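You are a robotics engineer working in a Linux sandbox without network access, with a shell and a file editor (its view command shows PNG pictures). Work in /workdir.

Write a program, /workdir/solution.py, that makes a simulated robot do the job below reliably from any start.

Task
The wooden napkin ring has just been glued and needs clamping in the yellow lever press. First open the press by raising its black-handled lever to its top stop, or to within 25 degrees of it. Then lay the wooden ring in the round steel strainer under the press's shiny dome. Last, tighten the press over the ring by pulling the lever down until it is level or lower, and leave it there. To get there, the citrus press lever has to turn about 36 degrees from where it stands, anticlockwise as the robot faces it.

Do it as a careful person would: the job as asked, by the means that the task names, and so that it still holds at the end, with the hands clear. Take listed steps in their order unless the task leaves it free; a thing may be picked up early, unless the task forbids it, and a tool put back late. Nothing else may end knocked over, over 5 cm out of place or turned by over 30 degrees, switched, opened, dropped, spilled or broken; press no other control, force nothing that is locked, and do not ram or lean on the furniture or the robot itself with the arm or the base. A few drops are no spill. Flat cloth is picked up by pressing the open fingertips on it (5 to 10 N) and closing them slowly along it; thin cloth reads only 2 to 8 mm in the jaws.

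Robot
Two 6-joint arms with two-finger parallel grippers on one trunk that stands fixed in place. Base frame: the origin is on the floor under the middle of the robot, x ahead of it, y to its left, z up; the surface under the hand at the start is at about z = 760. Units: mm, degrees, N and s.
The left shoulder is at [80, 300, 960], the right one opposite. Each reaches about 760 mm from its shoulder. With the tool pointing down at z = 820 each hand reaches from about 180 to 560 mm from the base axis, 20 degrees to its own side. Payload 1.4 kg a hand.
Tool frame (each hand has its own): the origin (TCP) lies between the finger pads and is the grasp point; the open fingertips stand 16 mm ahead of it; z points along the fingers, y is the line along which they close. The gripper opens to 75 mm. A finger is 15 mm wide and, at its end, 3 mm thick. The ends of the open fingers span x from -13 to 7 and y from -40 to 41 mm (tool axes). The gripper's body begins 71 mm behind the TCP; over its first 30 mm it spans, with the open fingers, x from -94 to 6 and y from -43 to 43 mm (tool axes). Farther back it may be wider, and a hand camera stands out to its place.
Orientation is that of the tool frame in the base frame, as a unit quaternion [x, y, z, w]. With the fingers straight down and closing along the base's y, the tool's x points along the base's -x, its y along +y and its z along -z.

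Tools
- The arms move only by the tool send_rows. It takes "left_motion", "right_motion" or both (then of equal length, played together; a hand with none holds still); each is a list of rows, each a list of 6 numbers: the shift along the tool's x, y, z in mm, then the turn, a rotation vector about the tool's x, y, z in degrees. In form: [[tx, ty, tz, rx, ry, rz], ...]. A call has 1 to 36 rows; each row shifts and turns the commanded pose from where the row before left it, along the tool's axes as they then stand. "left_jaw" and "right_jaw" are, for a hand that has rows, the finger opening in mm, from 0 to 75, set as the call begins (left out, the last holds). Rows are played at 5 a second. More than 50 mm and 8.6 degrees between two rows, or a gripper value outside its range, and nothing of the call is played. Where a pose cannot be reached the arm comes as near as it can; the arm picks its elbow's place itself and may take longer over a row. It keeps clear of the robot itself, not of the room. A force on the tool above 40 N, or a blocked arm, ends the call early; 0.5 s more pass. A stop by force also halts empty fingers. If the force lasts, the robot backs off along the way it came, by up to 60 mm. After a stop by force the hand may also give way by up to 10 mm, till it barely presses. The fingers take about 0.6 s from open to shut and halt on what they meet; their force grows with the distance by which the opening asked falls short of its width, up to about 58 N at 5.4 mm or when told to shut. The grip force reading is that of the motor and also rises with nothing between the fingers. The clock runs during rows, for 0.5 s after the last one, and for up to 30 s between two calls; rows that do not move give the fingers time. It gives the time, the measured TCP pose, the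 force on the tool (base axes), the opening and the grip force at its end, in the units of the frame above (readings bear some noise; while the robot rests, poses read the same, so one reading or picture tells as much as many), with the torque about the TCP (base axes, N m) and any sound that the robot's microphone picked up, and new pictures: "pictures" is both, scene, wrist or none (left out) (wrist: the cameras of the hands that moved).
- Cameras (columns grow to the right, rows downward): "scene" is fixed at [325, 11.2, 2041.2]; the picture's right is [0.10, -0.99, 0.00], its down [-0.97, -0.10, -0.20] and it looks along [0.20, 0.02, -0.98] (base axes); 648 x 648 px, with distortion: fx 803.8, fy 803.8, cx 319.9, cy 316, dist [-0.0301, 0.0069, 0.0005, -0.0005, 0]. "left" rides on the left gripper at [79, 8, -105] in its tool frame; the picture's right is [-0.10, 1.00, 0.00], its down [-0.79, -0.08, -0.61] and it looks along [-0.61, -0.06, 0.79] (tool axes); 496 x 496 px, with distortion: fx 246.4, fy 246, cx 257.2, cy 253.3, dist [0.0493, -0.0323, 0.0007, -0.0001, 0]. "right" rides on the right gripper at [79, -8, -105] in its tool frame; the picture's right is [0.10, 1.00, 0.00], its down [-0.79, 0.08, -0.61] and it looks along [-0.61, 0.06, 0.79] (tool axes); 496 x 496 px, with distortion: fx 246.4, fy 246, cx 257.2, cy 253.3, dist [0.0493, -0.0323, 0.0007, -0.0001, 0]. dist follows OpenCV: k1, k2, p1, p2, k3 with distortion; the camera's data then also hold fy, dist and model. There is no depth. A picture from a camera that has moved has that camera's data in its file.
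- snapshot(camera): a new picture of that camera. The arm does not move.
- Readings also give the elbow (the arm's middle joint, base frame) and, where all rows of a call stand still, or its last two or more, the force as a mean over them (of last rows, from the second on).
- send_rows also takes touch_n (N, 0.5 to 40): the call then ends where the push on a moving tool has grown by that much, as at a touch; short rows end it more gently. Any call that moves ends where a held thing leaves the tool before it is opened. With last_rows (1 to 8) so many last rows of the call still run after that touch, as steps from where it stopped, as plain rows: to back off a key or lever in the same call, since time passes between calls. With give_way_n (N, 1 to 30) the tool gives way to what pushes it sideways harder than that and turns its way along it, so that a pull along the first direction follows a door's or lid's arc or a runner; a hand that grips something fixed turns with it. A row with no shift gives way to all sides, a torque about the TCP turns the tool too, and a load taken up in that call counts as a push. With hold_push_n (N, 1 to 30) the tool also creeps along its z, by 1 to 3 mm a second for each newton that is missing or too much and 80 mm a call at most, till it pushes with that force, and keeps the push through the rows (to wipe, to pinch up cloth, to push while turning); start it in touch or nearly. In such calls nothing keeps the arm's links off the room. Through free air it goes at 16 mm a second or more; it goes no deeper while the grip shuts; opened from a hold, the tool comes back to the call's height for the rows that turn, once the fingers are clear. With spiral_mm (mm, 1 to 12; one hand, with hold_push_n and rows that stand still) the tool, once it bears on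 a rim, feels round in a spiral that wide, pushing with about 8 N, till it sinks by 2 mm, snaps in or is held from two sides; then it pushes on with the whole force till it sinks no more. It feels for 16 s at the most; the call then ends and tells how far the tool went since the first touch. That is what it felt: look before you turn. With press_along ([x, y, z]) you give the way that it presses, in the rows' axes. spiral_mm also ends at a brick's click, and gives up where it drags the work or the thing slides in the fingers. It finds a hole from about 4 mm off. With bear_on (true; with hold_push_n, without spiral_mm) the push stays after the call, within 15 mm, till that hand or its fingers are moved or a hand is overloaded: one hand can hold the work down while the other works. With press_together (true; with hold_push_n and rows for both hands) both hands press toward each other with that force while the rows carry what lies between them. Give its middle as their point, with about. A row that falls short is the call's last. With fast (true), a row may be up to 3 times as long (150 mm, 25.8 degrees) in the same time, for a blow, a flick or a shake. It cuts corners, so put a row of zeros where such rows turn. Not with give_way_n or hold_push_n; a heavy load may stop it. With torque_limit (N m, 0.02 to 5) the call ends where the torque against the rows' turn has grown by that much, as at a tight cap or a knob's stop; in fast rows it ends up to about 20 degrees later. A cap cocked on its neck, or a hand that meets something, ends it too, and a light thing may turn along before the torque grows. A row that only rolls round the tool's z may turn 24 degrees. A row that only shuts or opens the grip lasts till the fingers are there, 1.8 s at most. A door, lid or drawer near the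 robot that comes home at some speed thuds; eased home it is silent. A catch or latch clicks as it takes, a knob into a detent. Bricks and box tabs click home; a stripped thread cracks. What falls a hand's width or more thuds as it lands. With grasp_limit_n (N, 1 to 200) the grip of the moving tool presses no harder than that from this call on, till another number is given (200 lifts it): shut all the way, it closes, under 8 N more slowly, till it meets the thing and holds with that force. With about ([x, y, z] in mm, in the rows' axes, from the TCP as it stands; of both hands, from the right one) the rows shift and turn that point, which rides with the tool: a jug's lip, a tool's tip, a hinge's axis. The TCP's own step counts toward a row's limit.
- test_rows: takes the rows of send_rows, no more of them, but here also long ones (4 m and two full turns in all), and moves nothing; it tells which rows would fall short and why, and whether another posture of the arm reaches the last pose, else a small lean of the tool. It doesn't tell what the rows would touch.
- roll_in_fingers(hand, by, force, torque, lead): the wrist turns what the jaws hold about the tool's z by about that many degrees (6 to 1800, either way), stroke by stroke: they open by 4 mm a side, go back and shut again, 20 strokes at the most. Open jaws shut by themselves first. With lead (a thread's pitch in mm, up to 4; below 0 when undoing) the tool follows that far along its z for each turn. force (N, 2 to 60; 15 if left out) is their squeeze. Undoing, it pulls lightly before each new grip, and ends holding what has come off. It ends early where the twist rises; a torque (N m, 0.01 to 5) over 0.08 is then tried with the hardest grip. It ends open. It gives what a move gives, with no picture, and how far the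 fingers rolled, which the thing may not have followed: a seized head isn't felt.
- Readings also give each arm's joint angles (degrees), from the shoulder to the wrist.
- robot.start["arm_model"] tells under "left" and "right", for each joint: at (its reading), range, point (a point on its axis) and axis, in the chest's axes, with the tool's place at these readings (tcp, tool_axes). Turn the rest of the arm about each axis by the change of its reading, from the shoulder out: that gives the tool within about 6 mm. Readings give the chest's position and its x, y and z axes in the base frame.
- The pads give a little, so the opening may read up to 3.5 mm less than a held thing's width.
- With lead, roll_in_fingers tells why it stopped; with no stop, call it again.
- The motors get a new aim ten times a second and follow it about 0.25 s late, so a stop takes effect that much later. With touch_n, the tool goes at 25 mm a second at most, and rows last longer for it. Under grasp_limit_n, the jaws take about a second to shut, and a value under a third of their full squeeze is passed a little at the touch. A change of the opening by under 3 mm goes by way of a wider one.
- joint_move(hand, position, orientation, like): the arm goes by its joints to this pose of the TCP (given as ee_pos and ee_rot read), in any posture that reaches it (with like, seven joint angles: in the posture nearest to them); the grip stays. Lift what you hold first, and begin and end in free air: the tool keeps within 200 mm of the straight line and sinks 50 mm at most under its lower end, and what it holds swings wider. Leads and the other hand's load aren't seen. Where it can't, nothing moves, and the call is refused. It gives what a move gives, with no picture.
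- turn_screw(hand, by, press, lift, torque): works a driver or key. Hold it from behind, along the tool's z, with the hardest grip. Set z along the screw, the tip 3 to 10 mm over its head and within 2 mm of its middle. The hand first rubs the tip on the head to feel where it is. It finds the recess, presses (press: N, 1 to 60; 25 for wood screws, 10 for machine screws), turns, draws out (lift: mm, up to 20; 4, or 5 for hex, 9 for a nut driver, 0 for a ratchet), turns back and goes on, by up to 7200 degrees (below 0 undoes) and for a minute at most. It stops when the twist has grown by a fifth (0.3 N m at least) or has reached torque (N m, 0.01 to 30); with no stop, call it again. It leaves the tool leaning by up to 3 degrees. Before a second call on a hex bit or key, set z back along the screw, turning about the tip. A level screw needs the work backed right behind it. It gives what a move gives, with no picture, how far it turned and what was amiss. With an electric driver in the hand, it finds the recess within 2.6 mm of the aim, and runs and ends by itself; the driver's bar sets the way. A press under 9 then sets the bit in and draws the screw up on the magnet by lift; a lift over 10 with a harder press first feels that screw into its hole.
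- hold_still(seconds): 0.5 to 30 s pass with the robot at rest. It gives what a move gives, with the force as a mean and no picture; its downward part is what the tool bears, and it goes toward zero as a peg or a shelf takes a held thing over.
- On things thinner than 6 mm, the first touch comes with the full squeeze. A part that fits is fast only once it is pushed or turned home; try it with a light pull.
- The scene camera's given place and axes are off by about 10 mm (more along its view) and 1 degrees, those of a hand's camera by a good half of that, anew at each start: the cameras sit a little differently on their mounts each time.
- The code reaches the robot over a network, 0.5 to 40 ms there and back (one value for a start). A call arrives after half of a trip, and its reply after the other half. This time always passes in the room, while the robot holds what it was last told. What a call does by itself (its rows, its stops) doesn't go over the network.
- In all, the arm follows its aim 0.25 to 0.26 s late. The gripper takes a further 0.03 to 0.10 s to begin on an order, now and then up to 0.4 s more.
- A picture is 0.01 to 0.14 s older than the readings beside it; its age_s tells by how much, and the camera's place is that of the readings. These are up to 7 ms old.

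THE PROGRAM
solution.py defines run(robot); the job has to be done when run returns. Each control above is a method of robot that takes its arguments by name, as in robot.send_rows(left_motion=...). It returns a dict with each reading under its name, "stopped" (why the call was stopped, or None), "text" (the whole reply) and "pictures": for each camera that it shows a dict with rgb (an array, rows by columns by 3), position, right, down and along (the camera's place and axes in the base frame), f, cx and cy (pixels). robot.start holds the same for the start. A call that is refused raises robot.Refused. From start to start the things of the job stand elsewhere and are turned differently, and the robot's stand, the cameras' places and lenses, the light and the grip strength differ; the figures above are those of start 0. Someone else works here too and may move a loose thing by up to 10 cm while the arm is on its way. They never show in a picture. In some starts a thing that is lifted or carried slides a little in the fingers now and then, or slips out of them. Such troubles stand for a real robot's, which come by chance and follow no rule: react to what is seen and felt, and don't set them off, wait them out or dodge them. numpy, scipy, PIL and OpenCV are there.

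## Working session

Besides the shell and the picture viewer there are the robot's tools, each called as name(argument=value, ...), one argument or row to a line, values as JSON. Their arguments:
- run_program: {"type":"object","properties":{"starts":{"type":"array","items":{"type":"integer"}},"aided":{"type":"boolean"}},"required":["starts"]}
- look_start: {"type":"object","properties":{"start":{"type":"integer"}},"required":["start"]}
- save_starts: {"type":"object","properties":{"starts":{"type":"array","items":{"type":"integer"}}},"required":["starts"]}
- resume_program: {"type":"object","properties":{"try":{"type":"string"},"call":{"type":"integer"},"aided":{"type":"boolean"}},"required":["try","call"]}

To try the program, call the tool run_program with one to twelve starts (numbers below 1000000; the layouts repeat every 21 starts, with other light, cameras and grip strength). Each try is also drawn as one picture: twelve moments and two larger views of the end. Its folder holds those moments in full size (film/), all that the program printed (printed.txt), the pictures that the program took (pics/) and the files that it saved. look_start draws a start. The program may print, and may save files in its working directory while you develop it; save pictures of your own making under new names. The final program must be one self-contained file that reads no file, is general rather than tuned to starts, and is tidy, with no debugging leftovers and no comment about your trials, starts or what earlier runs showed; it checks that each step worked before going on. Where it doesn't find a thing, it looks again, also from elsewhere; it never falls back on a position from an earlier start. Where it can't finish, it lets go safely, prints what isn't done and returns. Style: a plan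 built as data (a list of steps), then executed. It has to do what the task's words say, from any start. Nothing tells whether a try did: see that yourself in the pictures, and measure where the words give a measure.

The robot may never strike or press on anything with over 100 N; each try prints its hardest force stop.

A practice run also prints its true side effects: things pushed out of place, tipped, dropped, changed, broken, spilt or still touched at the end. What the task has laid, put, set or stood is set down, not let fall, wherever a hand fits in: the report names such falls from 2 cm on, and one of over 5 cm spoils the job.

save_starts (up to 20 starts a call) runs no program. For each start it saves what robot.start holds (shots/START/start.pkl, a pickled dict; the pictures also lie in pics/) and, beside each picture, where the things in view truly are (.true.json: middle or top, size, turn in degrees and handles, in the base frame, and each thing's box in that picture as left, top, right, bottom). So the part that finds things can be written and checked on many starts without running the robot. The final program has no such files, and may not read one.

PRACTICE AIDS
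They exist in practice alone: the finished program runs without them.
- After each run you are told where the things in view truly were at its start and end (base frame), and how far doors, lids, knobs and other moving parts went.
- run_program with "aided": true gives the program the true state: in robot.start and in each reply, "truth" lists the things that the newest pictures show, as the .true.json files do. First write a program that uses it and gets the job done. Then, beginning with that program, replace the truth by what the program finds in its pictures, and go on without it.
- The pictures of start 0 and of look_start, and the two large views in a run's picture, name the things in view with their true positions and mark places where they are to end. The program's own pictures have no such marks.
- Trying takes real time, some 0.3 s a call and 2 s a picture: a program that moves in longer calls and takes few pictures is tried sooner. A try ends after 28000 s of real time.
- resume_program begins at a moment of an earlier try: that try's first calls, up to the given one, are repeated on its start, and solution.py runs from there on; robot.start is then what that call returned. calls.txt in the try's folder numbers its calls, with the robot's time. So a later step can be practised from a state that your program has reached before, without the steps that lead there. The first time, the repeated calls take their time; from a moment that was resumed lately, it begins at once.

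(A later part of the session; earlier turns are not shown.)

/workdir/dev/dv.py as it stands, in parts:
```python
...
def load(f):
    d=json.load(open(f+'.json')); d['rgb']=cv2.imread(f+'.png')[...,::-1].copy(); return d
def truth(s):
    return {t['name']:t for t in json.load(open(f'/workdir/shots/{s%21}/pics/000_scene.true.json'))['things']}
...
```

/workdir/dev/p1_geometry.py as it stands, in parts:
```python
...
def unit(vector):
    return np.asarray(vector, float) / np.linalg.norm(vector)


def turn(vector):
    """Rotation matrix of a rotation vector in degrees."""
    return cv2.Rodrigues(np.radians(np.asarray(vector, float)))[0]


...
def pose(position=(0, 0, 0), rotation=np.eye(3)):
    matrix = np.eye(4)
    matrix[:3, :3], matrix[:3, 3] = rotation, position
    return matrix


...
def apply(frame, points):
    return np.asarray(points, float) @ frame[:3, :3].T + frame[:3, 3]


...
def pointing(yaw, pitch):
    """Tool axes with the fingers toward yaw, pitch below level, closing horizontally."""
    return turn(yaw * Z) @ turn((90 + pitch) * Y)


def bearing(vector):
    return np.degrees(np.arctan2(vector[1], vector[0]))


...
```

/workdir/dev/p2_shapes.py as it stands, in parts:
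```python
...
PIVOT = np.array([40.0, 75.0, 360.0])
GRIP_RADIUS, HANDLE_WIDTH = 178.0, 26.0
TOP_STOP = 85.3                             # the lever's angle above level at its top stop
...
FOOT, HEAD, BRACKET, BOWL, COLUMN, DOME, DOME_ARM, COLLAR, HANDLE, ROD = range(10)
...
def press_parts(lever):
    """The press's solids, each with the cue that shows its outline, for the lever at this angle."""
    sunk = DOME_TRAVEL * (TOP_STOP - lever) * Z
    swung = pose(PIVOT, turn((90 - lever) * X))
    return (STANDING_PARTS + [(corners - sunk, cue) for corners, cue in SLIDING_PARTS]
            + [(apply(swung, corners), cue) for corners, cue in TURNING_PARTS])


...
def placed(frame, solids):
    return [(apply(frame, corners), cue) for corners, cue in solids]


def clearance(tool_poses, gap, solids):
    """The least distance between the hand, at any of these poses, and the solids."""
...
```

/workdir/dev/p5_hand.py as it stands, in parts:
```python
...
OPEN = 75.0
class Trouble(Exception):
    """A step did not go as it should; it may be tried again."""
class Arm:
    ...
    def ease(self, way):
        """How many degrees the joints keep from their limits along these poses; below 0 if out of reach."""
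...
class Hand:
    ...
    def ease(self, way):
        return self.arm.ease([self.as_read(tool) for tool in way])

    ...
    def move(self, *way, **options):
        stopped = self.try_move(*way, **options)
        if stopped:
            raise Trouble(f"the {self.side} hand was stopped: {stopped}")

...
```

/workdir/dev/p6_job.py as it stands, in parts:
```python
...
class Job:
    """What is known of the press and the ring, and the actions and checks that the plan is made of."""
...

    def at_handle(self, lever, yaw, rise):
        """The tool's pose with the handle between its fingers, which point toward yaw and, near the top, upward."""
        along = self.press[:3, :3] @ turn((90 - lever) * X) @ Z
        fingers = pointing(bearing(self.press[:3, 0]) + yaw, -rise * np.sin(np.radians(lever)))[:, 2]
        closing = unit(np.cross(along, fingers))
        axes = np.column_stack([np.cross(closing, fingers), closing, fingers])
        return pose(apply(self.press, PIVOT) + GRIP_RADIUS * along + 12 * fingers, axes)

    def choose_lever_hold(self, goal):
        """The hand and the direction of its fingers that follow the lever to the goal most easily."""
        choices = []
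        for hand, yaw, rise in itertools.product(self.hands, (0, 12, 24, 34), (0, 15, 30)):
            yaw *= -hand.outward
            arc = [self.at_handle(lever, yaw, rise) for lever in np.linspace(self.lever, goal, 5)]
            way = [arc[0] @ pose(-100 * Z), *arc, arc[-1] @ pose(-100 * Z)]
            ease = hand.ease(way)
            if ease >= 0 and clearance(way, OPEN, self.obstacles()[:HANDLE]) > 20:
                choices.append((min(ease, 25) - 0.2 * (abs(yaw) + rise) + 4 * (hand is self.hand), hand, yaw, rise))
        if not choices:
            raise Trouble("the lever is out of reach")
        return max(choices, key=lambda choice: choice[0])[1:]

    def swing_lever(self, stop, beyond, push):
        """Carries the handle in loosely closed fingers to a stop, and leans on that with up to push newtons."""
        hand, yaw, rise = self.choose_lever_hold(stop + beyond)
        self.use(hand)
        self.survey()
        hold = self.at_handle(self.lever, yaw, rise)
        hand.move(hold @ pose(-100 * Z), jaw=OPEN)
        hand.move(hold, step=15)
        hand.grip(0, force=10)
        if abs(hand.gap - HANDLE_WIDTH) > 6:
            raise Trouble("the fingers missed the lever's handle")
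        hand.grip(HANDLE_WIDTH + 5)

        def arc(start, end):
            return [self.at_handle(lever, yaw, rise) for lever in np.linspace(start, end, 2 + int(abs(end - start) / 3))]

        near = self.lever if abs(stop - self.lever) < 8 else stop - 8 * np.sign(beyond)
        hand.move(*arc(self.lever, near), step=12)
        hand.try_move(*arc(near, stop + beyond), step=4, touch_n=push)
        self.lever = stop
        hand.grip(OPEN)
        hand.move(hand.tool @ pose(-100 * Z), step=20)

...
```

```bash
cd /workdir/dev; cat p3_vision.py p4_seeing.py; cat p9_debug.py; cat t10.py dv.py build.sh
```

```text
# ---------------------------------------------------------------- fitting shapes to pictures

class Camera:
    """One picture, its lens, and the cues along whose edges outlines are fitted."""

    def __init__(self, picture):
        axes = np.column_stack([picture["right"], picture["down"], picture["along"]])
        self.pose = pose(picture["position"], Rotation.from_matrix(axes).as_matrix())
        self.focal = np.array([picture["f"], picture.get("fy", picture["f"])])
        self.centre = np.array([picture["cx"], picture["cy"]])
        self.distortion = np.array(picture.get("dist", np.zeros(5)), float)
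        self.rgb = cv2.GaussianBlur(np.asarray(picture["rgb"], np.float32), (0, 0), 0.7)
        self.rgb *= self._white_balance()
        red, green, blue = self.rgb.transpose(2, 0, 1)
        wood = 2 * (red - green - 0.6 * np.maximum(green - blue - 1.2 * np.maximum(red - green, 10), 0)) / (red + 40)
        dark = -0.4 * np.log(self.rgb.max(axis=2) + 25)
        self.cues = {"warm": (red - blue) / (red + 50), "wood": np.maximum(wood, -0.1), "dark": dark, "steel": dark}

    def _white_balance(self):
        """Gains that make the bench grey, or the whole picture where the bench is out of view."""
        bench = np.mgrid[430:860:15, -400:400:15, BENCH_Z:BENCH_Z + 1].reshape(3, -1).T
        points = apply(inverse(self.pose), bench)
        pixels = self.project(points)
        pixels = pixels[(points[:, 2] > 50) & self.shows(pixels)].astype(int)
        colours = self.rgb[pixels[:, 1], pixels[:, 0]] if len(pixels) > 150 else self.rgb[::8, ::8].reshape(-1, 3)
        colours = colours[colours.sum(axis=1) >= 0.7 * np.median(colours.sum(axis=1))] + 1
        order = np.argsort(colours[:, 0] / colours[:, 2])
        grey = colours[order[len(order) // 5:len(order) // 2 + 1]].mean(axis=0)
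        return np.clip(grey.mean() / grey, 0.75, 1.35)

    def shows(self, pixels):
        return ((pixels > 3) & (pixels < np.array(self.rgb.shape[1::-1]) - 4)).all(axis=1)

    def project(self, points):
        """Pixels of points given in the camera's own axes."""
        flat = points[:, :2] / np.maximum(points[:, 2:], 1.0)
        k1, k2, p1, p2, k3 = self.distortion
        x, y = flat.T
        r2 = np.minimum(x * x + y * y, 2.5)
        radial = 1 + r2 * (k1 + r2 * (k2 + r2 * k3))
        bent = np.column_stack([x * radial + 2 * p1 * x * y + p2 * (r2 + 2 * x * x),
                                y * radial + p1 * (r2 + 2 * y * y) + 2 * p2 * x * y])
        return bent * self.focal + self.centre

    def on_level(self, pixel, height):
        """Where a pixel's ray meets a horizontal plane, in the base frame."""
        matrix = np.array([[self.focal[0], 0, self.centre[0]], [0, self.focal[1], self.centre[1]], [0, 0, 1]])
        flat = cv2.undistortPoints(np.array([[pixel]], float), matrix, self.distortion).ravel()
        ray = self.pose[:3, :3] @ (*flat, 1)
        return self.pose[:3, 3] + ray * (height - self.pose[2, 3]) / ray[2]


def sample(image, pixels):
    return cv2.remap(image, pixels.astype(np.float32), None, cv2.INTER_LINEAR, borderMode=cv2.BORDER_REPLICATE)


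class Outline:
    """Points along the visible outlines of solids, given as (corners in camera axes, cue or None)."""

    def __init__(self, camera, solids, spacing=3.0):
        self.camera = camera
        hulls, rows, first = [], [], 0
        for corners, _ in solids:
            flat = corners[:, :2] / np.maximum(corners[:, 2:], 1.0) * camera.focal
            order = cv2.convexHull(flat.astype(np.float32), returnPoints=False).ravel()
            sides = flat[np.roll(order, -1)] - flat[order]
            lengths = np.linalg.norm(sides, axis=1) + 1e-9
            normals = np.column_stack([sides[:, 1], -sides[:, 0]]) / lengths[:, None]
            hulls.append((order, flat[order], sides, lengths, normals))
        for index, ((corners, cue), (order, starts, sides, lengths, normals)) in enumerate(zip(solids, hulls)):
            if cue and corners[:, 2].min() > 20:
                ends = np.cumsum(lengths)
                along = np.arange(0, ends[-1], spacing)
                side = np.searchsorted(ends, along, "right")
                share = 1 - (ends[side] - along) / lengths[side]
                flat = starts[side] + share[:, None] * sides[side]
                free = np.ones(len(flat), bool)
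                for other, (_, other_starts, _, _, other_normals) in enumerate(hulls):
                    if other != index and solids[other][0][:, 2].min() > 1:
                        free &= (flat @ other_normals.T - (other_starts * other_normals).sum(axis=1)).max(axis=1) > 3
                a, b = order[side], np.roll(order, -1)[side]
                share = share * corners[a, 2] / (share * corners[a, 2] + (1 - share) * corners[b, 2])
                rows.append(np.column_stack([first + a, first + b, share, normals[side], np.full(len(a), index)])[free])
            first += len(corners)
        self.table = np.vstack(rows) if rows else np.zeros((0, 6))
        pixels = self.pixels(solids)
        inside = camera.shows(pixels)
        self.table, self.at = self.table[inside], pixels[inside]
        self.normals, self.solid = self.table[:, 3:5], self.table[:, 5].astype(int)
        self.cue = np.array([solids[index][1] for index in self.solid])

    def pixels(self, solids):
        """Where the same points lie for the solids in another place."""
        corners = np.vstack([corners for corners, _ in solids])
        a, b, share = self.table[:, 0].astype(int), self.table[:, 1].astype(int), self.table[:, 2:3]
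        return self.camera.project(corners[a] * (1 - share) + corners[b] * share)

    def edges(self, reach):
        """For each point, the distance along its normal to the best edge, and that edge's clarity (0 to 1)."""
        steps = np.arange(-reach - 2, reach + 2.01, 0.5)
        lines = self.at[:, None] + steps[None, :, None] * self.normals[:, None]
        drops = np.zeros((len(lines), len(steps) - 4))
        for cue in set(self.cue):
            profile = sample(self.camera.cues[cue], lines[self.cue == cue])
            drop = profile[:, :-4] - profile[:, 4:]
            drops[self.cue == cue] = np.abs(drop) if cue == "steel" else np.maximum(drop, 0)
        steps = steps[2:-2]
        best = 2 + np.argmax((np.sqrt(drops) * np.exp(-0.5 * (steps / (1.3 * reach)) ** 2))[:, 2:-2], axis=1)
        rows = np.arange(len(best))
        for _ in range(2):
            best = np.clip(best + np.argmax([drops[rows, best + k] for k in (-1, 0, 1)], axis=0) - 1, 1, len(steps) - 2)
        before, peak, after = (drops[rows, best + k] for k in (-1, 0, 1))
        fine = np.clip(0.5 * (before - after) / np.minimum(before - 2 * peak + after, -1e-6), -1, 1)
        return steps[best] + 0.5 * fine, np.clip((peak - 0.015) / 0.06, 0, 1)

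    def best_shift(self, span, blur):
        """The shift of the whole outline, up to span pixels, that lays it best on edges, and its score."""
        grid = np.arange(-span, span + 1, max(1, round(blur / 2)))
        shifts = np.stack(np.meshgrid(grid, grid), axis=-1).reshape(-1, 2)
        score = np.zeros(len(shifts))
        for cue in set(self.cue) - {"steel"}:
            image = cv2.GaussianBlur(self.camera.cues[cue], (0, 0), blur)
            at, across = self.at[self.cue == cue][::2], blur * self.normals[self.cue == cue][::2]
            drop = sample(image, shifts[:, None] + at - across) - sample(image, shifts[:, None] + at + across)
            score += np.tanh(drop / 0.1).sum(axis=1)
        score *= 1 - 0.15 * (np.linalg.norm(shifts, axis=1) / span) ** 2
        return shifts[score.argmax()], 2 * score.max() / max(len(self.at), 1)


class Fit:
    """Fits model(values) -> solids to a picture; spread is how far each value is expected to be off."""

    def __init__(self, camera, model, expected, spread, first=None, span=0, blur=4.0, reaches=(12, 9, 6, 4, 3, 2, 2)):
        self.camera, self.model, self.spread = camera, model, np.array(spread, float)
        self.prior = np.array(expected, float)
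        self.values = np.array(expected if first is None else first, float)
        self.agrees, self.solid = np.zeros(0, bool), np.zeros(0, int)
        for reach in ((None,) if span else ()) + tuple(reaches):
            outline = Outline(camera, model(self.values))
            if len(outline.at) < 12:
                return
            if reach is None:
                shift, _ = outline.best_shift(span, blur)
                self._improve(outline, outline.normals @ shift, np.ones(len(outline.at)), 2 * blur)
            else:
                distances, clarity = outline.edges(reach)
                if reach > 4:
                    clarity *= outline.cue != "steel"
                self._improve(outline, distances, clarity, 0.35 * reach)
        self.outline = Outline(camera, model(self.values))
        if len(self.outline.at) >= 12:
            distances, clarity = self.outline.edges(3)
            self.agrees, self.solid = (np.abs(distances) < 1.5) & (clarity > 0.2), self.outline.solid

    def _improve(self, outline, distances, clarity, scale):
        """One robust least-squares step that moves the outline's points by these distances."""
        nudges = 0.01 * np.diag(self.spread)
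        slopes = np.column_stack([((outline.pixels(self.model(self.values + nudge)) - outline.at)
                                   * outline.normals).sum(axis=1) / 0.01 for nudge in nudges])
        offset = (self.values - self.prior) / self.spread
        step, weights = np.zeros(len(offset)), clarity
        for _ in range(6):
            weighted = slopes.T * weights / (2.5 * scale) ** 2
            step = np.linalg.solve(weighted @ slopes + np.eye(len(step)), weighted @ distances - offset)
            weights = clarity / (1 + ((distances - slopes @ step) / scale) ** 2)
        self.values += step * self.spread

    def support(self, *solids):
        """The share of outline points (of these solids, or of all) that lie on an edge."""
        chosen = self.agrees[np.isin(self.solid, solids)] if solids else self.agrees
        return chosen.sum() / max(len(chosen), 12)


# ---------------------------------------------------------------- finding things from above

def press_from_above(camera):
    """The press's pose and its lever's angle, or None. Trims the camera's pose to agree with them."""
    yellow = ((camera.cues["warm"] > 0.42) & (camera.rgb[..., 1] > 0.55 * camera.rgb[..., 0])).astype(np.uint8)
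    count, _, stats, centres = cv2.connectedComponentsWithStats(cv2.morphologyEx(yellow, cv2.MORPH_OPEN, np.ones((5, 5))))
    if count < 2:
        return None
    middle = camera.on_level(centres[1 + stats[1:, cv2.CC_STAT_AREA].argmax()], BENCH_Z + 60)

    def press_pose(values):
        return pose((*values[:2], BENCH_Z), turn(values[2] * Z))

    def model(values):
        solids = placed(inverse(nudged(camera.pose, values[4:])) @ press_pose(values), press_parts(values[3]))
        return [(corners, None if cue == "steel" else cue) for corners, cue in solids]

    guesses = [np.r_[middle[:2], yaw, lever, np.zeros(6)] for yaw in range(-60, 61, 10) for lever in range(0, 86, 21)]
    guesses.sort(key=lambda guess: -Outline(camera, model(guess), 5).best_shift(45, 4)[1])
    fit = max((Fit(camera, model, guess, [80, 80, 20, 30, 3, 3, 10, 0.3, 0.3, 0.3], span=45) for guess in guesses[:6]),
              key=Fit.support)
    if fit.support() < 0.6:
        return None
    press = press_pose(fit.values)
    camera.pose = nudged(camera.pose, fit.values[4:])
    return press, fit.values[3]


def floor_under(point, press):
    """The height of what a ring at this place rests on: the press's foot or the bench."""
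    on_foot = (np.abs(apply(inverse(press), point)[:2]) < FOOT_HALF[:2]).all()
    return BENCH_Z + (2 * FOOT_HALF[2] if on_foot else 0)


def resting_rings(point, floor):
    """The ways a ring can rest near a point: flat, or on its side in several directions."""
    flat = pose((*point[:2], floor + RING_HALF_HEIGHT))
    return [flat] + [pose((*point[:2], floor + RING_RADIUS), turn(yaw * Z) @ turn(90 * Y)) for yaw in range(0, 180, 30)]


def lies_flat(ring):
    return abs(ring[2, 2]) > np.cos(np.radians(45))


def fit_ring(camera, view, ring, spread, hidden_by=(), span=0):
    """Fits the ring near the given pose; view is the camera's pose in the same frame."""
    def model(values):
        return [(apply(inverse(view) @ nudged(ring, values), RING), "wood"), *hidden_by]

    fit = Fit(camera, model, np.zeros(6), spread, span=span, blur=2.5, reaches=(6, 4, 3, 2, 2))
    fit.ring = nudged(ring, fit.values)
    return fit


def wood_spots(camera, view, press, lever):
    """Places on the bench, best first, where a ring-sized patch is woodier than all round it."""
    cell = 3
    grid = np.mgrid[200:800:cell, -600:600:cell, BENCH_Z + 20:BENCH_Z + 21][..., 0].transpose(1, 2, 0)
    points = apply(inverse(view), grid.reshape(-1, 3))
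    pixels = camera.project(points)
    hidden = np.zeros(camera.rgb.shape[:2], np.uint8)
    for corners, _ in placed(inverse(view) @ press, press_parts(lever)[HEAD:]):
        if corners[:, 2].min() > 20:
            cv2.fillConvexPoly(hidden, cv2.convexHull(camera.project(corners).astype(np.int32)), 1)
    seen = ((points[:, 2] > 50) & camera.shows(pixels)).reshape(grid.shape[:2])
    pixels = pixels.reshape(*grid.shape[:2], 2)
    wood = sample(camera.cues["wood"], pixels)
    offsets = np.mgrid[-14:15, -14:15] * cell
    distance, angle = np.hypot(*offsets), np.arctan2(*offsets)
    contrasts = []
    for sector in np.linspace(0, 2 * np.pi, 8, endpoint=False):
        facing = np.cos(angle - sector) > 0.85
        inner, outer = facing & (distance > 9) & (distance < 22), facing & (distance > 30) & (distance < 40)
        contrasts.append(cv2.filter2D(wood, -1, inner / inner.sum() - outer / outer.sum()))
    score = np.sort(contrasts, axis=0)[:6].mean(axis=0) * seen * (sample(hidden, pixels) == 0)
    score *= cv2.blur(wood, (13, 13)) > 0.08
    peaks = np.argwhere((score == cv2.dilate(score, np.ones((15, 15)))) & (score > 0.03))
    return [grid[i, j] for i, j in sorted(peaks, key=lambda peak: -score[tuple(peak)])[:4]]


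def ring_on_bench(camera, view, press, lever, hidden_by=()):
    """The pose of the ring, wherever on the bench this picture shows it, or None."""
    for spot in wood_spots(camera, view, press, lever):
        fits = [fit_ring(camera, view, ring, [10, 10, 7, 1, 1, 15], hidden_by, span=8)
                for ring in resting_rings(spot, floor_under(spot, press))]
        best = max(fits, key=lambda fit: fit.support() + 0.1 * lies_flat(fit.ring))
        if best.support() > 0.6:
            return best.ring
    return None


# ---- development logging
import sys as _sys, pickle as _pickle
np.set_printoptions(precision=1,suppress=True,linewidth=200)
_log=open('log.txt','w'); _n=[0]; _fits=[]
def _L(*a): print(*a,file=_log,flush=True)
def _show(fit,name):
    z=np.ascontiguousarray(np.clip(fit.camera.rgb[...,::-1],0,255).astype(np.uint8))
    if len(fit.agrees):
        for u,a in zip(fit.outline.at,fit.agrees): cv2.circle(z,tuple(np.round(u).astype(int).tolist()),0,(255,0,0) if a else (0,0,255),-1)
    _n[0]+=1; cv2.putText(z,f'{_n[0]} {name} {fit.support():.2f}',(5,490),0,.6,(0,255,0),2); cv2.imwrite(f'fit{_n[0]:02d}.jpg',z)
_fi=Fit.__init__
def _fi2(s,*a,**k): _fi(s,*a,**k); _fits.append(s)
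Fit.__init__=_fi2
def _wrap(name):
    f=getattr(Job,name)
    def g(s,*a,**k):
        _fits.clear(); r=f(s,*a,**k); h=s.hand
        F=[x for x in _fits if len(x.values)==7 or hasattr(x,'ring')]; b=max(F,key=Fit.support) if F else None
        if b is not None: _show(b,name)
        _L('  >',_n[0],name,h.side,'sup',b and round(b.support(),2),'n',len(F),'off',h.offset,'skew',turn_vector(h.skew),'lever',round(s.lever,1),
           'ret',r if not isinstance(r,np.ndarray) else (r[:3,3]-s.press[:3,3],r[:3,2]),
           'held',None if h.ring is None else (h.ring[:3,3],round(float(np.degrees(np.arctan2(abs(h.ring[2,2]),h.ring[0,2]*np.sign(h.ring[2,2])))),1)),
           (b.ring[:3,3]-apply(s.press,STRAINER)) if name=='ring_is_in' else '')
        return r
    setattr(Job,name,g)
for _m in ('sight_press','sight_ring','sight_held_ring','ring_is_in'): _wrap(_m)
_run=run
class _R:
    def __init__(s,r): s.r=r; s.start=r.start; s.Refused=r.Refused; s.k=0
    def snapshot(s,**k): s.k+=1; return s.r.snapshot(**k)
    def __getattr__(s,n): return getattr(s.r,n)
    def send_rows(s,**k):
        s.k+=1; r=s.r.send_rows(**k); h='left' if 'left_motion' in k else 'right'; f=_sys._getframe(1); H=f.f_locals['self']
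        while f.f_code.co_name in('_play','move','try_move','creep','grip','look'): f=f.f_back
        extra=[l for l in r['text'].split('\n') if not l.startswith(('left','right','chest','t:'))]
        _L(s.k,f.f_code.co_name,h[0],f"t{r['t']}",'n',len(k[h+'_motion']),np.array(r[h+'_ee_pos']),'lag',np.array(r[h+'_ee_pos'])-H.command[:3,3],'F',np.array(r[h+'_contact_force']),'gap',r[h+'_finger_gap'],{a:b for a,b in k.items() if 'motion' not in a} or '',extra or '')
        return r
def run(robot): _run(_R(robot))
for f in ('p1_geometry','p2_shapes','p3_vision','p4_seeing','p5_hand','p6_job','dv'): exec(open(f+'.py').read())
import time
class R: pass
for s in range(20):
    r=R(); r.start=pickle.load(open(f'../shots/{s}/start.pkl','rb')); T=truth(s); t=time.time()
    j=Job(r); j.press=pose((*T['citrus press']['centre'][:2],760)); j.lever=39
    o=[[round(h.mount_support,2) for h in j.hands]]
    h,y,ri=j.choose_lever_hold(89.3); o.append((h.side,y,ri,round(h.ease([j.at_handle(89,y,ri)])))); j.lever=85.3; j.hand=j.hands[0]
    h,y,ri=j.choose_lever_hold(-7); o.append((h.side,y,ri))
    ring=pose(T['napkin ring']['centre']); h,w=j.choose_way_to_ring(ring); o.append((h.side,round(bearing(w[2][:3,2])),round(clearance(w,68,j.obstacles()))))
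    h.ring=inverse(w[2])@ring; w=j.way_into_strainer(60); o.append((w[2][:3,3]-apply(j.press,STRAINER),round(h.ease(w)),round(clearance(w,54,j.obstacles()[COLUMN:]))))
    print(s,*[str(x).replace('np.float64','') for x in o],round(time.time()-t,1))
import json,pickle,glob,sys
def load(f):
    d=json.load(open(f+'.json')); d['rgb']=cv2.imread(f+'.png')[...,::-1].copy(); return d
def truth(s):
    return {t['name']:t for t in json.load(open(f'/workdir/shots/{s%21}/pics/000_scene.true.json'))['things']}
def show(fit,k=1):
    z=cv2.resize(np.clip(fit.camera.rgb[...,::-1],0,255).astype(np.uint8),None,fx=k,fy=k,interpolation=cv2.INTER_CUBIC)
    if len(fit.agrees):
        for u,a in zip(fit.outline.at,fit.agrees): cv2.circle(z,tuple(((u+.5)*k).astype(int).tolist()),1,(255,0,0) if a else (0,0,255),-1)
    return z
def sheet(ims,cols,name='/workdir/m.png'):
    h=max(i.shape[0] for i in ims); w=max(i.shape[1] for i in ims)
    W=np.zeros((h*((len(ims)+cols-1)//cols),w*cols,3),np.uint8)
    for n,i in enumerate(ims): W[h*(n//cols):h*(n//cols)+i.shape[0],w*(n%cols):w*(n%cols)+i.shape[1]]=i
    cv2.imwrite(name,W)
np.set_printoptions(precision=1,suppress=True,linewidth=170)
cd /workdir/dev; cat p1_geometry.py p2_shapes.py p3_vision.py p4_seeing.py p5_hand.py p6_job.py > ../solution.py
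[ "$1" = debug ] && cat p9_debug.py >> ../solution.py
python3 -m py_compile ../solution.py && echo built
```

```bash
cd /workdir/dev; cat > t11.py <<'E'
for f in ('p1_geometry','p2_shapes','p3_vision','p4_seeing','p5_hand','p6_job','dv'): exec(open(f+'.py').read())
class R: pass
s=int(sys.argv[1])
r=R(); r.start=pickle.load(open(f'../shots/{s}/start.pkl','rb')); T=truth(s)
j=Job(r); j.press=pose((*T['citrus press']['centre'][:2],760)); j.lever=85.3
print(j.press[:3,3])
for hand, yaw, rise in itertools.product(j.hands, (0, 12, 24, 34), (0, 15, 30)):
    yaw*=-hand.outward
    L=np.linspace(85.3,-7,5)
    arc=[j.at_handle(l,yaw,rise) for l in L]
    print(hand.side,yaw,rise,[round(hand.ease([a])) for a in arc],[round(hand.ease([a@pose(-100*Z)])) for a in (arc[0],arc[-1])],round(hand.ease(arc)),[round(clearance([a],OPEN,placed(j.press,press_parts(l))[:HANDLE])) for a,l in zip(arc,L)])
E
python3 t11.py 0
```

```text
[557.  50. 760.]
right 0 0 [-1, -1, 37, 38, 15] [-1, 15] -1 [63, 57, 59, 61, 62]
right 0 15 [-1, 16, 47, 40, 14] [23, 14] -1 [36, 39, 44, 59, 61]
right 0 30 [-1, 32, 42, 42, 13] [24, 12] -1 [12, 19, 35, 57, 61]
right 12 0 [-1, -1, 40, 38, 15] [-1, 15] -1 [66, 72, 73, 86, 81]
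right 12 15 [-1, 25, 52, 40, 14] [41, 14] -1 [38, 47, 64, 83, 82]
right 12 30 [-1, 39, 45, 42, 13] [27, 13] -1 [12, 28, 54, 81, 83]
right 24 0 [-1, -1, 39, 40, 14] [9, 14] -1 [66, 79, 98, 112, 89]
right 24 15 [-1, 27, 51, 41, 14] [50, 14] -1 [38, 54, 87, 109, 90]
right 24 30 [5, 41, 46, 42, 13] [30, 13] 5 [12, 34, 76, 108, 91]
right 34 0 [-1, -1, 35, 41, 14] [17, 14] -1 [69, 90, 119, 134, 91]
right 34 15 [-1, 26, 48, 42, 13] [53, 13] -1 [40, 68, 106, 131, 91]
right 34 30 [10, 40, 47, 43, 12] [31, 13] 10 [14, 45, 93, 120, 92]
left 0 0 [12, -1, -1, 16, 15] [46, 15] -1 [63, 57, 59, 61, 62]
left 0 15 [44, 32, 23, 23, 17] [47, 18] 17 [36, 39, 44, 59, 61]
left 0 30 [38, 41, 32, 27, 19] [21, 20] 19 [12, 19, 35, 57, 61]
left -12 0 [19, 13, 20, 34, 15] [52, 15] 13 [62, 48, 43, 40, 39]
left -12 15 [47, 40, 36, 35, 16] [60, 17] 16 [34, 28, 34, 38, 38]
left -12 30 [40, 42, 44, 32, 18] [25, 19] 18 [8, 14, 21, 36, 38]
left -24 0 [20, 20, 30, 40, 14] [52, 14] 14 [61, 40, 27, 22, 19]
left -24 15 [48, 44, 44, 37, 16] [61, 16] 16 [34, 19, 17, 17, 18]
left -24 30 [40, 43, 47, 34, 17] [26, 17] 17 [8, 5, 12, 15, 18]
left -34 0 [17, 21, 34, 41, 14] [50, 14] 14 [59, 35, 11, 10, 8]
left -34 15 [46, 45, 47, 38, 15] [55, 15] 15 [34, 13, 6, 11, 7]
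left -34 30 [39, 43, 47, 35, 16] [23, 16] 16 [9, 1, 9, 7, 6]
```

```bash
cd /workdir/dev; python3 - <<'E'
s=open('p6_job.py').read()
old=s[s.index("            arc = [self.at_handle(lever, yaw, rise) for lever in np.linspace(self.lever, goal, 5)]"):s.index("                choices.append((min(ease, 25)")]
new='''            levers = np.linspace(self.lever, goal, 5)
            arc = [self.at_handle(lever, yaw, rise) for lever in levers]
            ease = hand.ease([arc[0] @ pose(-100 * Z), *arc, arc[-1] @ pose(-100 * Z)])
            if ease >= 0 and all(clearance([tool], OPEN, placed(self.press, press_parts(lever))[:HANDLE]) > 25
                                 for tool, lever in zip(arc, levers)):
'''
s=s.replace(old,new)
open('p6_job.py','w').write(s)
E
python3 t10.py
```

```text
0 [(0.98), (1.0)] ('left', 0, 15, 46) ('left', 0, 15) ('right', 35, 107) (array([-10.7, -18.6,  27.7]), 36, 10) 1.4
1 [(0.96), (0.87)] ('right', 0, 15, 39) ('right', 12, 0) ('right', 35, 35) (array([-10.7, -18.6,  27.7]), 17, 10) 1.5Traceback (most recent call last):
  File "/workdir/dev/t10.py", line 8, in <module>
    h,y,ri=j.choose_lever_hold(89.3); o.append((h.side,y,ri,round(h.ease([j.at_handle(89,y,ri)])))); j.lever=85.3; j.hand=j.hands[0]
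           ~~~~~~~~~~~~~~~~~~~^^^^^^
  File "<string>", line 179, in choose_lever_hold
Trouble: the lever is out of reach
```

```bash
cd /workdir/dev; python3 t11.py 2
```

```text
[582.   0. 760.]
right 0 0 [-1, -1, 39, 38, 15] [-1, 15] -1 [63, 57, 59, 61, 62]
right 0 15 [-1, 23, 51, 40, 14] [33, 14] -1 [36, 39, 44, 59, 61]
right 0 30 [-1, 37, 43, 41, 14] [24, 13] -1 [12, 19, 35, 57, 61]
right 12 0 [-1, -1, 40, 38, 15] [4, 15] -1 [66, 72, 73, 86, 81]
right 12 15 [-1, 28, 52, 40, 14] [48, 14] -1 [38, 47, 64, 83, 82]
right 12 30 [7, 41, 46, 41, 14] [27, 14] 7 [12, 28, 54, 81, 83]
right 24 0 [-1, -1, 37, 40, 14] [19, 14] -1 [66, 79, 98, 112, 89]
right 24 15 [-1, 28, 49, 40, 14] [54, 14] -1 [38, 54, 87, 109, 90]
right 24 30 [16, 42, 47, 41, 14] [30, 14] 14 [12, 34, 76, 108, 91]
right 34 0 [-1, -1, 32, 41, 14] [21, 14] -1 [69, 90, 119, 134, 91]
right 34 15 [-1, 26, 45, 42, 13] [55, 14] -1 [40, 68, 106, 131, 91]
right 34 30 [17, 40, 47, 42, 13] [30, 13] 13 [14, 45, 93, 120, 92]
left 0 0 [-1, -1, -1, -1, -1] [31, 15] -1 [63, 57, 59, 61, 62]
left 0 15 [23, -1, -1, -1, -1] [43, 18] -1 [36, 39, 44, 59, 61]
left 0 30 [39, 15, -1, -1, -1] [21, 20] -1 [12, 19, 35, 57, 61]
left -12 0 [-1, -1, -1, -1, 15] [40, 15] -1 [62, 48, 43, 40, 39]
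left -12 15 [30, 12, -1, -1, 16] [59, 17] -1 [34, 28, 34, 38, 38]
left -12 30 [44, 29, 13, 3, 15] [26, 19] 3 [8, 14, 21, 36, 38]
left -24 0 [-1, -1, -1, 12, 14] [42, 14] -1 [61, 40, 27, 22, 19]
left -24 15 [32, 22, 16, 20, 16] [60, 16] 16 [34, 19, 17, 17, 18]
left -24 30 [44, 37, 28, 25, 17] [27, 18] 17 [8, 5, 12, 15, 18]
left -34 0 [-1, -1, -1, 23, 14] [40, 14] -1 [59, 35, 11, 10, 8]
left -34 15 [31, 25, 23, 29, 15] [60, 15] 15 [34, 13, 6, 11, 7]
left -34 30 [44, 39, 33, 33, 16] [26, 17] 16 [9, 1, 9, 7, 6]
```

```bash
cd /workdir/dev; python3 - <<'E'
s=open('p6_job.py').read()
a=s.index("    def at_handle"); b=s.index("    def swing_lever")
new='''    def at_handle(self, lever, yaw, rise, radius):
        """The tool's pose with the handle between its fingers, which point toward yaw and, near the top, upward."""
        along = self.press[:3, :3] @ turn((90 - lever) * X) @ Z
        fingers = pointing(bearing(self.press[:3, 0]) + yaw, -rise * np.sin(np.radians(lever)))[:, 2]
        closing = unit(np.cross(along, fingers))
        axes = np.column_stack([np.cross(closing, fingers), closing, fingers])
        return pose(apply(self.press, PIVOT) + radius * along + 12 * fingers, axes)

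    def choose_lever_hold(self, goal):
        """The hand, and its hold on the handle, that follow the lever to the goal with most ease and room."""
        choices, levers = [], np.linspace(self.lever, goal, 5)
        for hand, yaw, rise, radius in itertools.product(self.hands, (0, 12, 24), (0, 15, 23, 30), (180, 200)):
            hold = (-hand.outward * yaw, rise, radius)
            arc = [self.at_handle(lever, *hold) for lever in levers]
            ease = hand.ease([arc[0] @ pose(-100 * Z), *arc, arc[-1] @ pose(-100 * Z)])
            if ease >= 0:
                room = min(clearance([tool], OPEN, placed(self.press, press_parts(lever))[:HANDLE])
                           for tool, lever in zip(arc, levers))
                merit = min(ease, 15) + min(room, 35) - 0.1 * (yaw + rise) + 4 * (hand is self.hand)
                choices += [(merit, hand, hold)] * (room > 12)
        if not choices:
            raise Trouble("the lever is out of reach")
        return max(choices, key=lambda choice: choice[0])[1:]

'''
s=s[:a]+new+s[b:]
s=s.replace("hand, yaw, rise = self.choose_lever_hold(stop + beyond)","hand, hold = self.choose_lever_hold(stop + beyond)")
s=s.replace('''        hold = self.at_handle(self.lever, yaw, rise)
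        hand.move(hold @ pose(-100 * Z), jaw=OPEN)
        hand.move(hold, step=15)
''','''        start = self.at_handle(self.lever, *hold)
        hand.move(start @ pose(-100 * Z), jaw=OPEN)
        hand.move(start, step=15)
''')
s=s.replace('''        def arc(start, end):
            return [self.at_handle(lever, yaw, rise) for lever in np.linspace(start, end, 2 + int(abs(end - start) / 3))]''','''        def arc(first, last):
            return [self.at_handle(lever, *hold) for lever in np.linspace(first, last, 2 + int(abs(last - first) / 3))]''')
s=s.replace("choices += [(merit, hand, hold)] * (room > 12)","if room > 12:\n                    choices.append((merit, hand, hold))")
open('p6_job.py','w').write(s)
s=open('p2_shapes.py').read()
s=s.replace("GRIP_RADIUS, HANDLE_WIDTH = 178.0, 26.0","HANDLE_WIDTH = 26.0")
open('p2_shapes.py','w').write(s)
s=open('t10.py').read()
s=s.replace("h,y,ri=j.choose_lever_hold(89.3); o.append((h.side,y,ri,round(h.ease([j.at_handle(89,y,ri)]))))","h,ho=j.choose_lever_hold(89.3); o.append((h.side,ho,round(h.ease([j.at_handle(89,*ho)])),round(clearance([j.at_handle(89,*ho)],75,placed(j.press,press_parts(89))[:HANDLE]))))")
s=s.replace("h,y,ri=j.choose_lever_hold(-7); o.append((h.side,y,ri))","h,ho=j.choose_lever_hold(-7); o.append((h.side,ho))")
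open('t10.py','w').write(s)
E
python3 t10.py
```

```text
0 [(0.98), (1.0)] ('left', (0, 15, 180), 45, 37) ('left', (0, 15, 180)) ('right', 35, 107) (array([-10.7, -18.6,  27.7]), 36, 10) 3.1
1 [(0.96), (0.87)] ('right', (12, 0, 180), 16, 66) ('right', (12, 0, 180)) ('right', 35, 35) (array([-10.7, -18.6,  27.7]), 17, 10) 2.4
2 [(1.0), (1.0)] ('left', (-24, 30, 200), 42, 32) ('right', (24, 30, 200)) ('right', 35, 136) (array([-10.7, -18.6,  27.7]), 29, 10) 2.2
3 [(1.0), (1.0)] ('right', (24, 30, 200), 17, 32) ('right', (24, 23, 200)) ('right', 35, 62) (array([-10.7, -18.6,  27.7]), 30, 10) 3.2
4 [(1.0), (1.0)] ('right', (0, 15, 180), 19, 37) ('right', (0, 15, 180)) ('right', 35, 43) (array([-10.7, -18.6,  27.7]), 19, 10) 3.4
5 [(1.0), (1.0)] ('right', (0, 15, 180), 31, 37) ('right', (0, 15, 200)) ('right', 35, 62) (array([-10.7, -18.6,  27.7]), 14, 10) 3.6
6 [(1.0), (0.96)] ('left', (0, 0, 180), 38, 65) ('left', (0, 0, 200)) ('right', 35, 116) (array([-10.7, -18.6,  27.7]), 50, 10) 2.6
7 [(1.0), (0.98)] ('right', (24, 23, 200), 17, 43) ('right', (12, 23, 200)) ('right', 35, 104) (array([-10.7, -18.6,  27.7]), 29, 10) 2.9
8 [(1.0), (1.0)] ('left', (0, 0, 180), 40, 65) ('left', (0, 0, 180)) ('right', 35, 45) (array([-10.7, -18.6,  27.7]), 43, 10) 2.6
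9 [(1.0), (0.98)] ('left', (0, 0, 180), 41, 65) ('left', (0, 0, 180)) ('right', 35, 88) (array([-10.7, -18.6,  27.7]), 42, 10) 2.6
10 [(0.98), (0.98)] ('right', (12, 15, 180), 21, 38) ('right', (0, 15, 180)) ('right', 35, 49) (array([-10.7, -18.6,  27.7]), 30, 10) 2.8
11 [(1.0), (0.93)] ('right', (0, 23, 200), 17, 42) ('right', (0, 15, 180)) ('right', 45, 18) (array([-10.7, -18.6,  27.7]), 30, 10) 3.0
12 [(1.0), (1.0)] ('right', (24, 30, 200), 12, 32) ('right', (12, 30, 200)) ('right', 70, 20) (array([-10.7, -18.6,  27.7]), 22, 10) 1.9
13 [(0.97), (1.0)] ('right', (12, 15, 180), 16, 38) ('right', (12, 15, 180)) ('right', 35, 76) (array([-10.7, -18.6,  27.7]), 30, 10) 3.0
14 [(1.0), (1.0)] ('left', (-24, 30, 200), 39, 32) ('left', (-24, 15, 180)) ('right', 35, 74) (array([-10.7, -18.6,  27.7]), 29, 10) 2.6
15 [(1.0), (0.95)] ('right', (0, 15, 180), 33, 37) ('right', (0, 15, 200)) ('right', 35, 66) (array([-10.7, -18.6,  27.7]), 21, 10) 3.8
16 [(1.0), (0.92)] ('right', (0, 15, 180), 35, 37) ('right', (0, 15, 200)) ('right', 35, 123) (array([-10.7, -18.6,  27.7]), 20, 10) 3.4
17 [(1.0), (1.0)] ('right', (12, 15, 180), 16, 38) ('right', (12, 15, 180)) ('right', 35, 133) (array([-10.7, -18.6,  27.7]), 33, 10) 3.2
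18 [(1.0), (0.96)] ('right', (12, 0, 180), 23, 66) ('right', (0, 0, 180)) ('right', 35, 93) (array([-10.7, -18.6,  27.7]), 22, 10) 2.9
19 [(1.0), (0.84)] ('right', (0, 15, 180), 17, 37) ('right', (0, 15, 180)) ('right', 35, 81) (array([-10.7, -18.6,  27.7]), 20, 10) 2.7
```

```bash
cd /workdir/dev; bash build.sh debug
```

```text
built
```

run_program(
  starts=[0],
)

```text
start 0: the program ran to its end; ended at 120 s after 47 calls; force stops 0; side effects: none; picture: runs/005_start0/film.png
truly, at the start (base frame, mm): citrus press lever middle [597.0, 24.0, 1202.0], turned to 46.3 degrees (shut 0.0, open 100.0); napkin ring middle [489.0, -201.0, 774.0], turned 70.0 degrees; shop towel middle [457.0, 273.0, 769.0], its own corners [[499.0, 294.0, 761.0], [517.0, 375.0, 762.0], [345.0, 301.0, 748.0], [394.0, 182.0, 762.0]], 60% lying open; gray battery pack middle [550.0, 500.0, 789.0], turned -95.0 degrees; citrus press middle [557.0, 50.0, 952.0], turned 0.0 degrees; hose clamp middle [657.0, -177.0, 766.0], turned 90.0 degrees; press cup middle [557.0, 44.0, 1001.0], slid to 51.0 (shut 0.0, open 110.0); fan rotor middle [720.0, -370.0, 935.0], turned to 0.0 degrees (shut 0.0, open 360.0); axial fan middle [720.0, -380.0, 930.0], turned -180.0 degrees; teal battery pack middle [540.0, 650.0, 789.0], turned -95.0 degrees; axial fan dial middle [720.0, -380.0, 1109.0], turned to 0.0 degrees (shut 0.0, open 90.0)
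truly, at the end (base frame, mm): citrus press lever middle [605.0, 96.0, 1248.0], turned to 6.1 degrees (shut 0.0, open 100.0); napkin ring middle [489.0, -201.0, 774.0], turned 70.0 degrees; press strainer top [577.0, 5.0, 906.0], turned 8.0 degrees; shop towel middle [457.0, 273.0, 769.0], its own corners [[499.0, 294.0, 761.0], [517.0, 375.0, 762.0], [345.0, 301.0, 748.0], [394.0, 182.0, 762.0]], 60% lying open; gray battery pack middle [550.0, 500.0, 789.0], turned -95.0 degrees
truly, parts that move: citrus press lever turns from 0 (shut) to 100 (open) degrees: 46.3 at the start, 6.1 to 60.5 on the way, 6.1 at the end; press cup slides from 0 (shut) to 110 (open) mm: 51 at the start, 6.7 to 66.5 on the way, 6.7 at the end; fan rotor turns from 0 (shut) to 360 (open) degrees: 0 at the start, 0 to 0 on the way, 0 at the end; axial fan dial turns from 0 (shut) to 90 (open) degrees: 0 at the start, 0 to 0 on the way, 0 at the end
done: find the press
trouble with 'raise the lever to its top stop': the fingers missed the lever's handle
trouble with 'raise the lever to its top stop': the left hand was stopped: the hand fell short
trouble with 'raise the lever to its top stop': the fingers missed the lever's handle
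trouble with 'raise the lever to its top stop': the left hand was stopped: the hand fell short
not done: raise the lever to its top stop; pick up the ring; lay the ring in the strainer; pull the lever down to level or lower; move the hands clear
```

```bash
cd /workdir/runs/005_start0; ls; cat log.txt | cut -c1-330
```

```text
calls.txt
film
film.png
fit01.jpg
fit02.jpg
fit03.jpg
fit04.jpg
log.txt
pics
printed.txt
solution.py
1 find_press r t2.6 n 9 [ 252.  -422.3 1023. ] lag [ 2.  -2.3  3. ] F [ 0.7 -0.3  3. ] gap 75.0 {'right_jaw': 75.0} 
2 find_press l t4.9 n 9 [ 247.7  418.1 1023.4] lag [-2.3 -1.9  3.4] F [1.9 0.4 1.1] gap 75.0 {'left_jaw': 75.0} 
4 use r t8.0 n 1 [ 251.8 -422.3 1022.8] lag [ 1.8 -2.3  2.8] F [ 1.7 -1.   0.6] gap 75.0  
5 survey l t11.1 n 13 [ 406.5   96.  1142.9] lag [0.3 2.  2.9] F [-4.1  2.6 -4.1] gap 75.0  
6 sight_press l t11.8 n 1 [ 406.4   95.4 1143.2] lag [0.2 1.4 3.2] F [-3.3  2.2 -3.5] gap 75.0  
  > 1 sight_press left sup 0.78 n 28 off [ 12.7  12.2 -12. ] skew [-3.3  3.3 -0.2] lever 29.4 ret True held None 
8 swing_lever l t16.4 n 11 [ 510.1  -40.3 1208.4] lag [ 0.7  1.8 -0.5] F [-3.3  5.4 -2. ] gap 75.0 {'left_jaw': 75.0} 
9 swing_lever l t18.4 n 7 [ 588.6  -40.6 1229.2] lag [-19.9   2.    7.5] F [-19.    9.4  -7.5] gap 75.0  
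10 swing_lever l t23.9 n 3 [ 603.9  -45.6 1224.5] lag [-4.6 -3.   2.8] F [-4.4  2.7 -1.3] gap 0.0 {'grasp_limit_n': 10, 'left_jaw': 0.0} 
11 back_off l t25.4 n 3 [ 604.5  -51.5 1212.5] lag [-4.  -8.9 -9.2] F [-6.6  4.2 -4.1] gap 53.7 {'grasp_limit_n': 25, 'left_jaw': 54.0} 
12 back_off l t27.8 n 9 [ 517.2  -52.7 1201.8] lag [ 2.3 -3.  -6.1] F [ 5.3 -5.4  2.7] gap 53.9  
13 back_off l t32.2 n 19 [ 237.   406.6 1028.1] lag [-0.3 -1.2 -3.9] F [-0.5 -1.7 -3.8] gap 75.0 {'left_jaw': 75.0} 
14 survey l t36.3 n 13 [ 393.1   82.  1151.7] lag [-0.4  0.2 -0.3] F [-0.6  0.9 -0.3] gap 75.0  
15 sight_press l t37.1 n 1 [ 393.1   82.  1151.8] lag [-0.4  0.2 -0.2] F [-1.7  1.3 -2.2] gap 75.0  
  > 2 sight_press left sup 0.82 n 28 off [  5.4  41.8 -10.3] skew [1.3 4.  4.2] lever 36.7 ret True held None 
17 swing_lever l t41.8 n 11 [ 517.4  -55.9 1224.8] lag [0.4 3.2 0.6] F [-4.5  7.6 -1.9] gap 75.0 {'left_jaw': 75.0} 
18 swing_lever l t43.8 n 7 [ 608.6  -55.3 1253. ] lag [-7.2  4.3 13.2] F [-4.   3.4  0.3] gap 75.0  
19 swing_lever l t47.9 n 3 [ 615.5  -61.9 1229.8] lag [ -0.3  -2.3 -10. ] F [-0.6 -0.3 -0.5] gap 30.4 {'grasp_limit_n': 10, 'left_jaw': 0.0} 
20 swing_lever l t49.1 n 3 [ 615.4  -62.  1229.5] lag [ -0.4  -2.4 -10.3] F [-0.2 -0.9 -1.5] gap 31.5 {'grasp_limit_n': 25, 'left_jaw': 31.0} 
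21 swing_lever l t52.7 n 15 [ 599.9   16.6 1305.2] lag [-16.2 -28.5  -3.8] F [ -1.2 -11.5   6.2] gap 33.2  
22 back_off l t54.0 n 3 [ 608.4   29.9 1305.2] lag [ 8.5 13.3  0. ] F [-0.9 -2.8  1. ] gap 54.2 {'grasp_limit_n': 25, 'left_jaw': 54.0} 
23 back_off l t56.6 n 10 [ 541.8   56.  1282. ] lag [20.7 21.3 -5.8] F [ 5.4 -3.4  2.9] gap 54.1  
24 back_off l t60.5 n 17 [ 240.1  375.  1035.7] lag [-4.5 -3.2  5.4] F [ 1.8 -1.7  3.2] gap 75.0 {'left_jaw': 75.0} 
25 survey l t64.8 n 13 [ 398.5   53.4 1156.2] lag [-2.2  1.2  5.9] F [-3.   2.4 -4.7] gap 75.0  
26 sight_press l t65.5 n 1 [ 398.3   53.1 1156.2] lag [-2.4  0.9  5.9] F [-2.9  1.8 -4.5] gap 75.0  
  > 3 sight_press left sup 0.71 n 28 off [  2.1  45.2 -11.1] skew [1.7 3.1 5.2] lever 54.7 ret True held None 
28 swing_lever l t69.6 n 10 [ 521.     2.1 1278. ] lag [-8.   0.9  2.3] F [-7.3  4.4 -3.6] gap 75.0 {'left_jaw': 75.0} 
29 swing_lever l t71.5 n 7 [ 610.6  -40.7 1307.8] lag [-7.5 -1.7 10.9] F [-11.4   8.1  -8.6] gap 75.0  
30 swing_lever l t77.3 n 3 [ 613.   -40.3 1305.7] lag [-5.1 -1.3  8.8] F [-0.6  0.6  0.4] gap 0.0 {'grasp_limit_n': 10, 'left_jaw': 0.0} 
31 back_off l t78.8 n 3 [ 613.1  -40.1 1305.7] lag [-5.  -1.1  8.8] F [-1.4 -0.1  0.3] gap 53.9 {'grasp_limit_n': 25, 'left_jaw': 54.0} 
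32 back_off l t81.4 n 10 [ 533.2   -4.3 1292.9] lag [ 0.  -0.1  3.7] F [ 4.2 -2.4  3.4] gap 53.9  
33 back_off l t85.8 n 19 [ 245.9  376.1 1036.2] lag [-2.   1.3  5.1] F [ 0.8 -2.4 -1.1] gap 75.0 {'left_jaw': 75.0} 
34 survey l t89.8 n 13 [ 400.2   52.8 1157.3] lag [-3.8  4.   6.2] F [-5.   5.1 -6.2] gap 75.0  
35 sight_press l t90.5 n 1 [ 400.1   52.8 1157.3] lag [-3.9  4.   6.2] F [-3.   3.4 -4.5] gap 75.0  
  > 4 sight_press left sup 0.81 n 28 off [  2.   45.1 -10.7] skew [1.6 3.1 5.3] lever 61.6 ret True held None 
37 swing_lever l t94.7 n 11 [ 523.2    6.6 1279.6] lag [-3.7  2.6  3.3] F [-5.4  4.8 -2.6] gap 75.0 {'left_jaw': 75.0} 
38 swing_lever l t96.6 n 7 [ 612.1  -10.1 1320.4] lag [-6.5  5.9  9.5] F [-10.    8.3  -6.5] gap 75.0  
39 swing_lever l t101.4 n 3 [ 611.6  -13.  1324. ] lag [-7.   3.  13.1] F [-1.1  1.2  0.2] gap 28.4 {'grasp_limit_n': 10, 'left_jaw': 0.0} 
40 swing_lever l t103.0 n 3 [ 611.5  -13.1 1323.8] lag [-7.1  2.9 12.9] F [-2.4  2.2 -1.6] gap 32.3 {'grasp_limit_n': 25, 'left_jaw': 31.0} 
41 swing_lever l t105.0 n 7 [ 609.4   14.2 1334.5] lag [ -9.3 -20.9   4.1] F [  9.8 -11.    7.1] gap 32.5  
42 swing_lever l t110.1 n 22 [ 599.6   78.  1358.8] lag [-19.4 -19.5  24.2] F [-4.9 -2.3  0.5] gap 32.6 {'touch_n': 19} 
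43 swing_lever l t111.5 n 3 [ 607.3   95.3 1354.3] lag [ 7.7 17.3 -4.5] F [ 0.6 -0.8  1.7] gap 75.0 {'grasp_limit_n': 25, 'left_jaw': 75.0} 
44 swing_lever l t113.2 n 6 [ 533.   129.6 1294.6] lag [ 13.7  13.7 -16.9] F [ 4.7 -0.9  3.1] gap 75.0  
45 back_off l t114.4 n 3 [ 532.8  129.4 1294.1] lag [-0.2 -0.2 -0.5] F [ 3.4 -0.7  2.6] gap 75.0 {'grasp_limit_n': 25, 'left_jaw': 75.0} 
46 back_off l t116.7 n 9 [ 450.2  142.1 1265. ] lag [ 0.  -0.2  0.2] F [ 4.7 -0.6  3. ] gap 75.0  
47 back_off l t119.8 n 13 [ 245.8  373.2 1033.3] lag [-2.2 -1.7  2.6] F [ 1.3 -1.2  3.1] gap 75.0 {'left_jaw': 75.0} 
```

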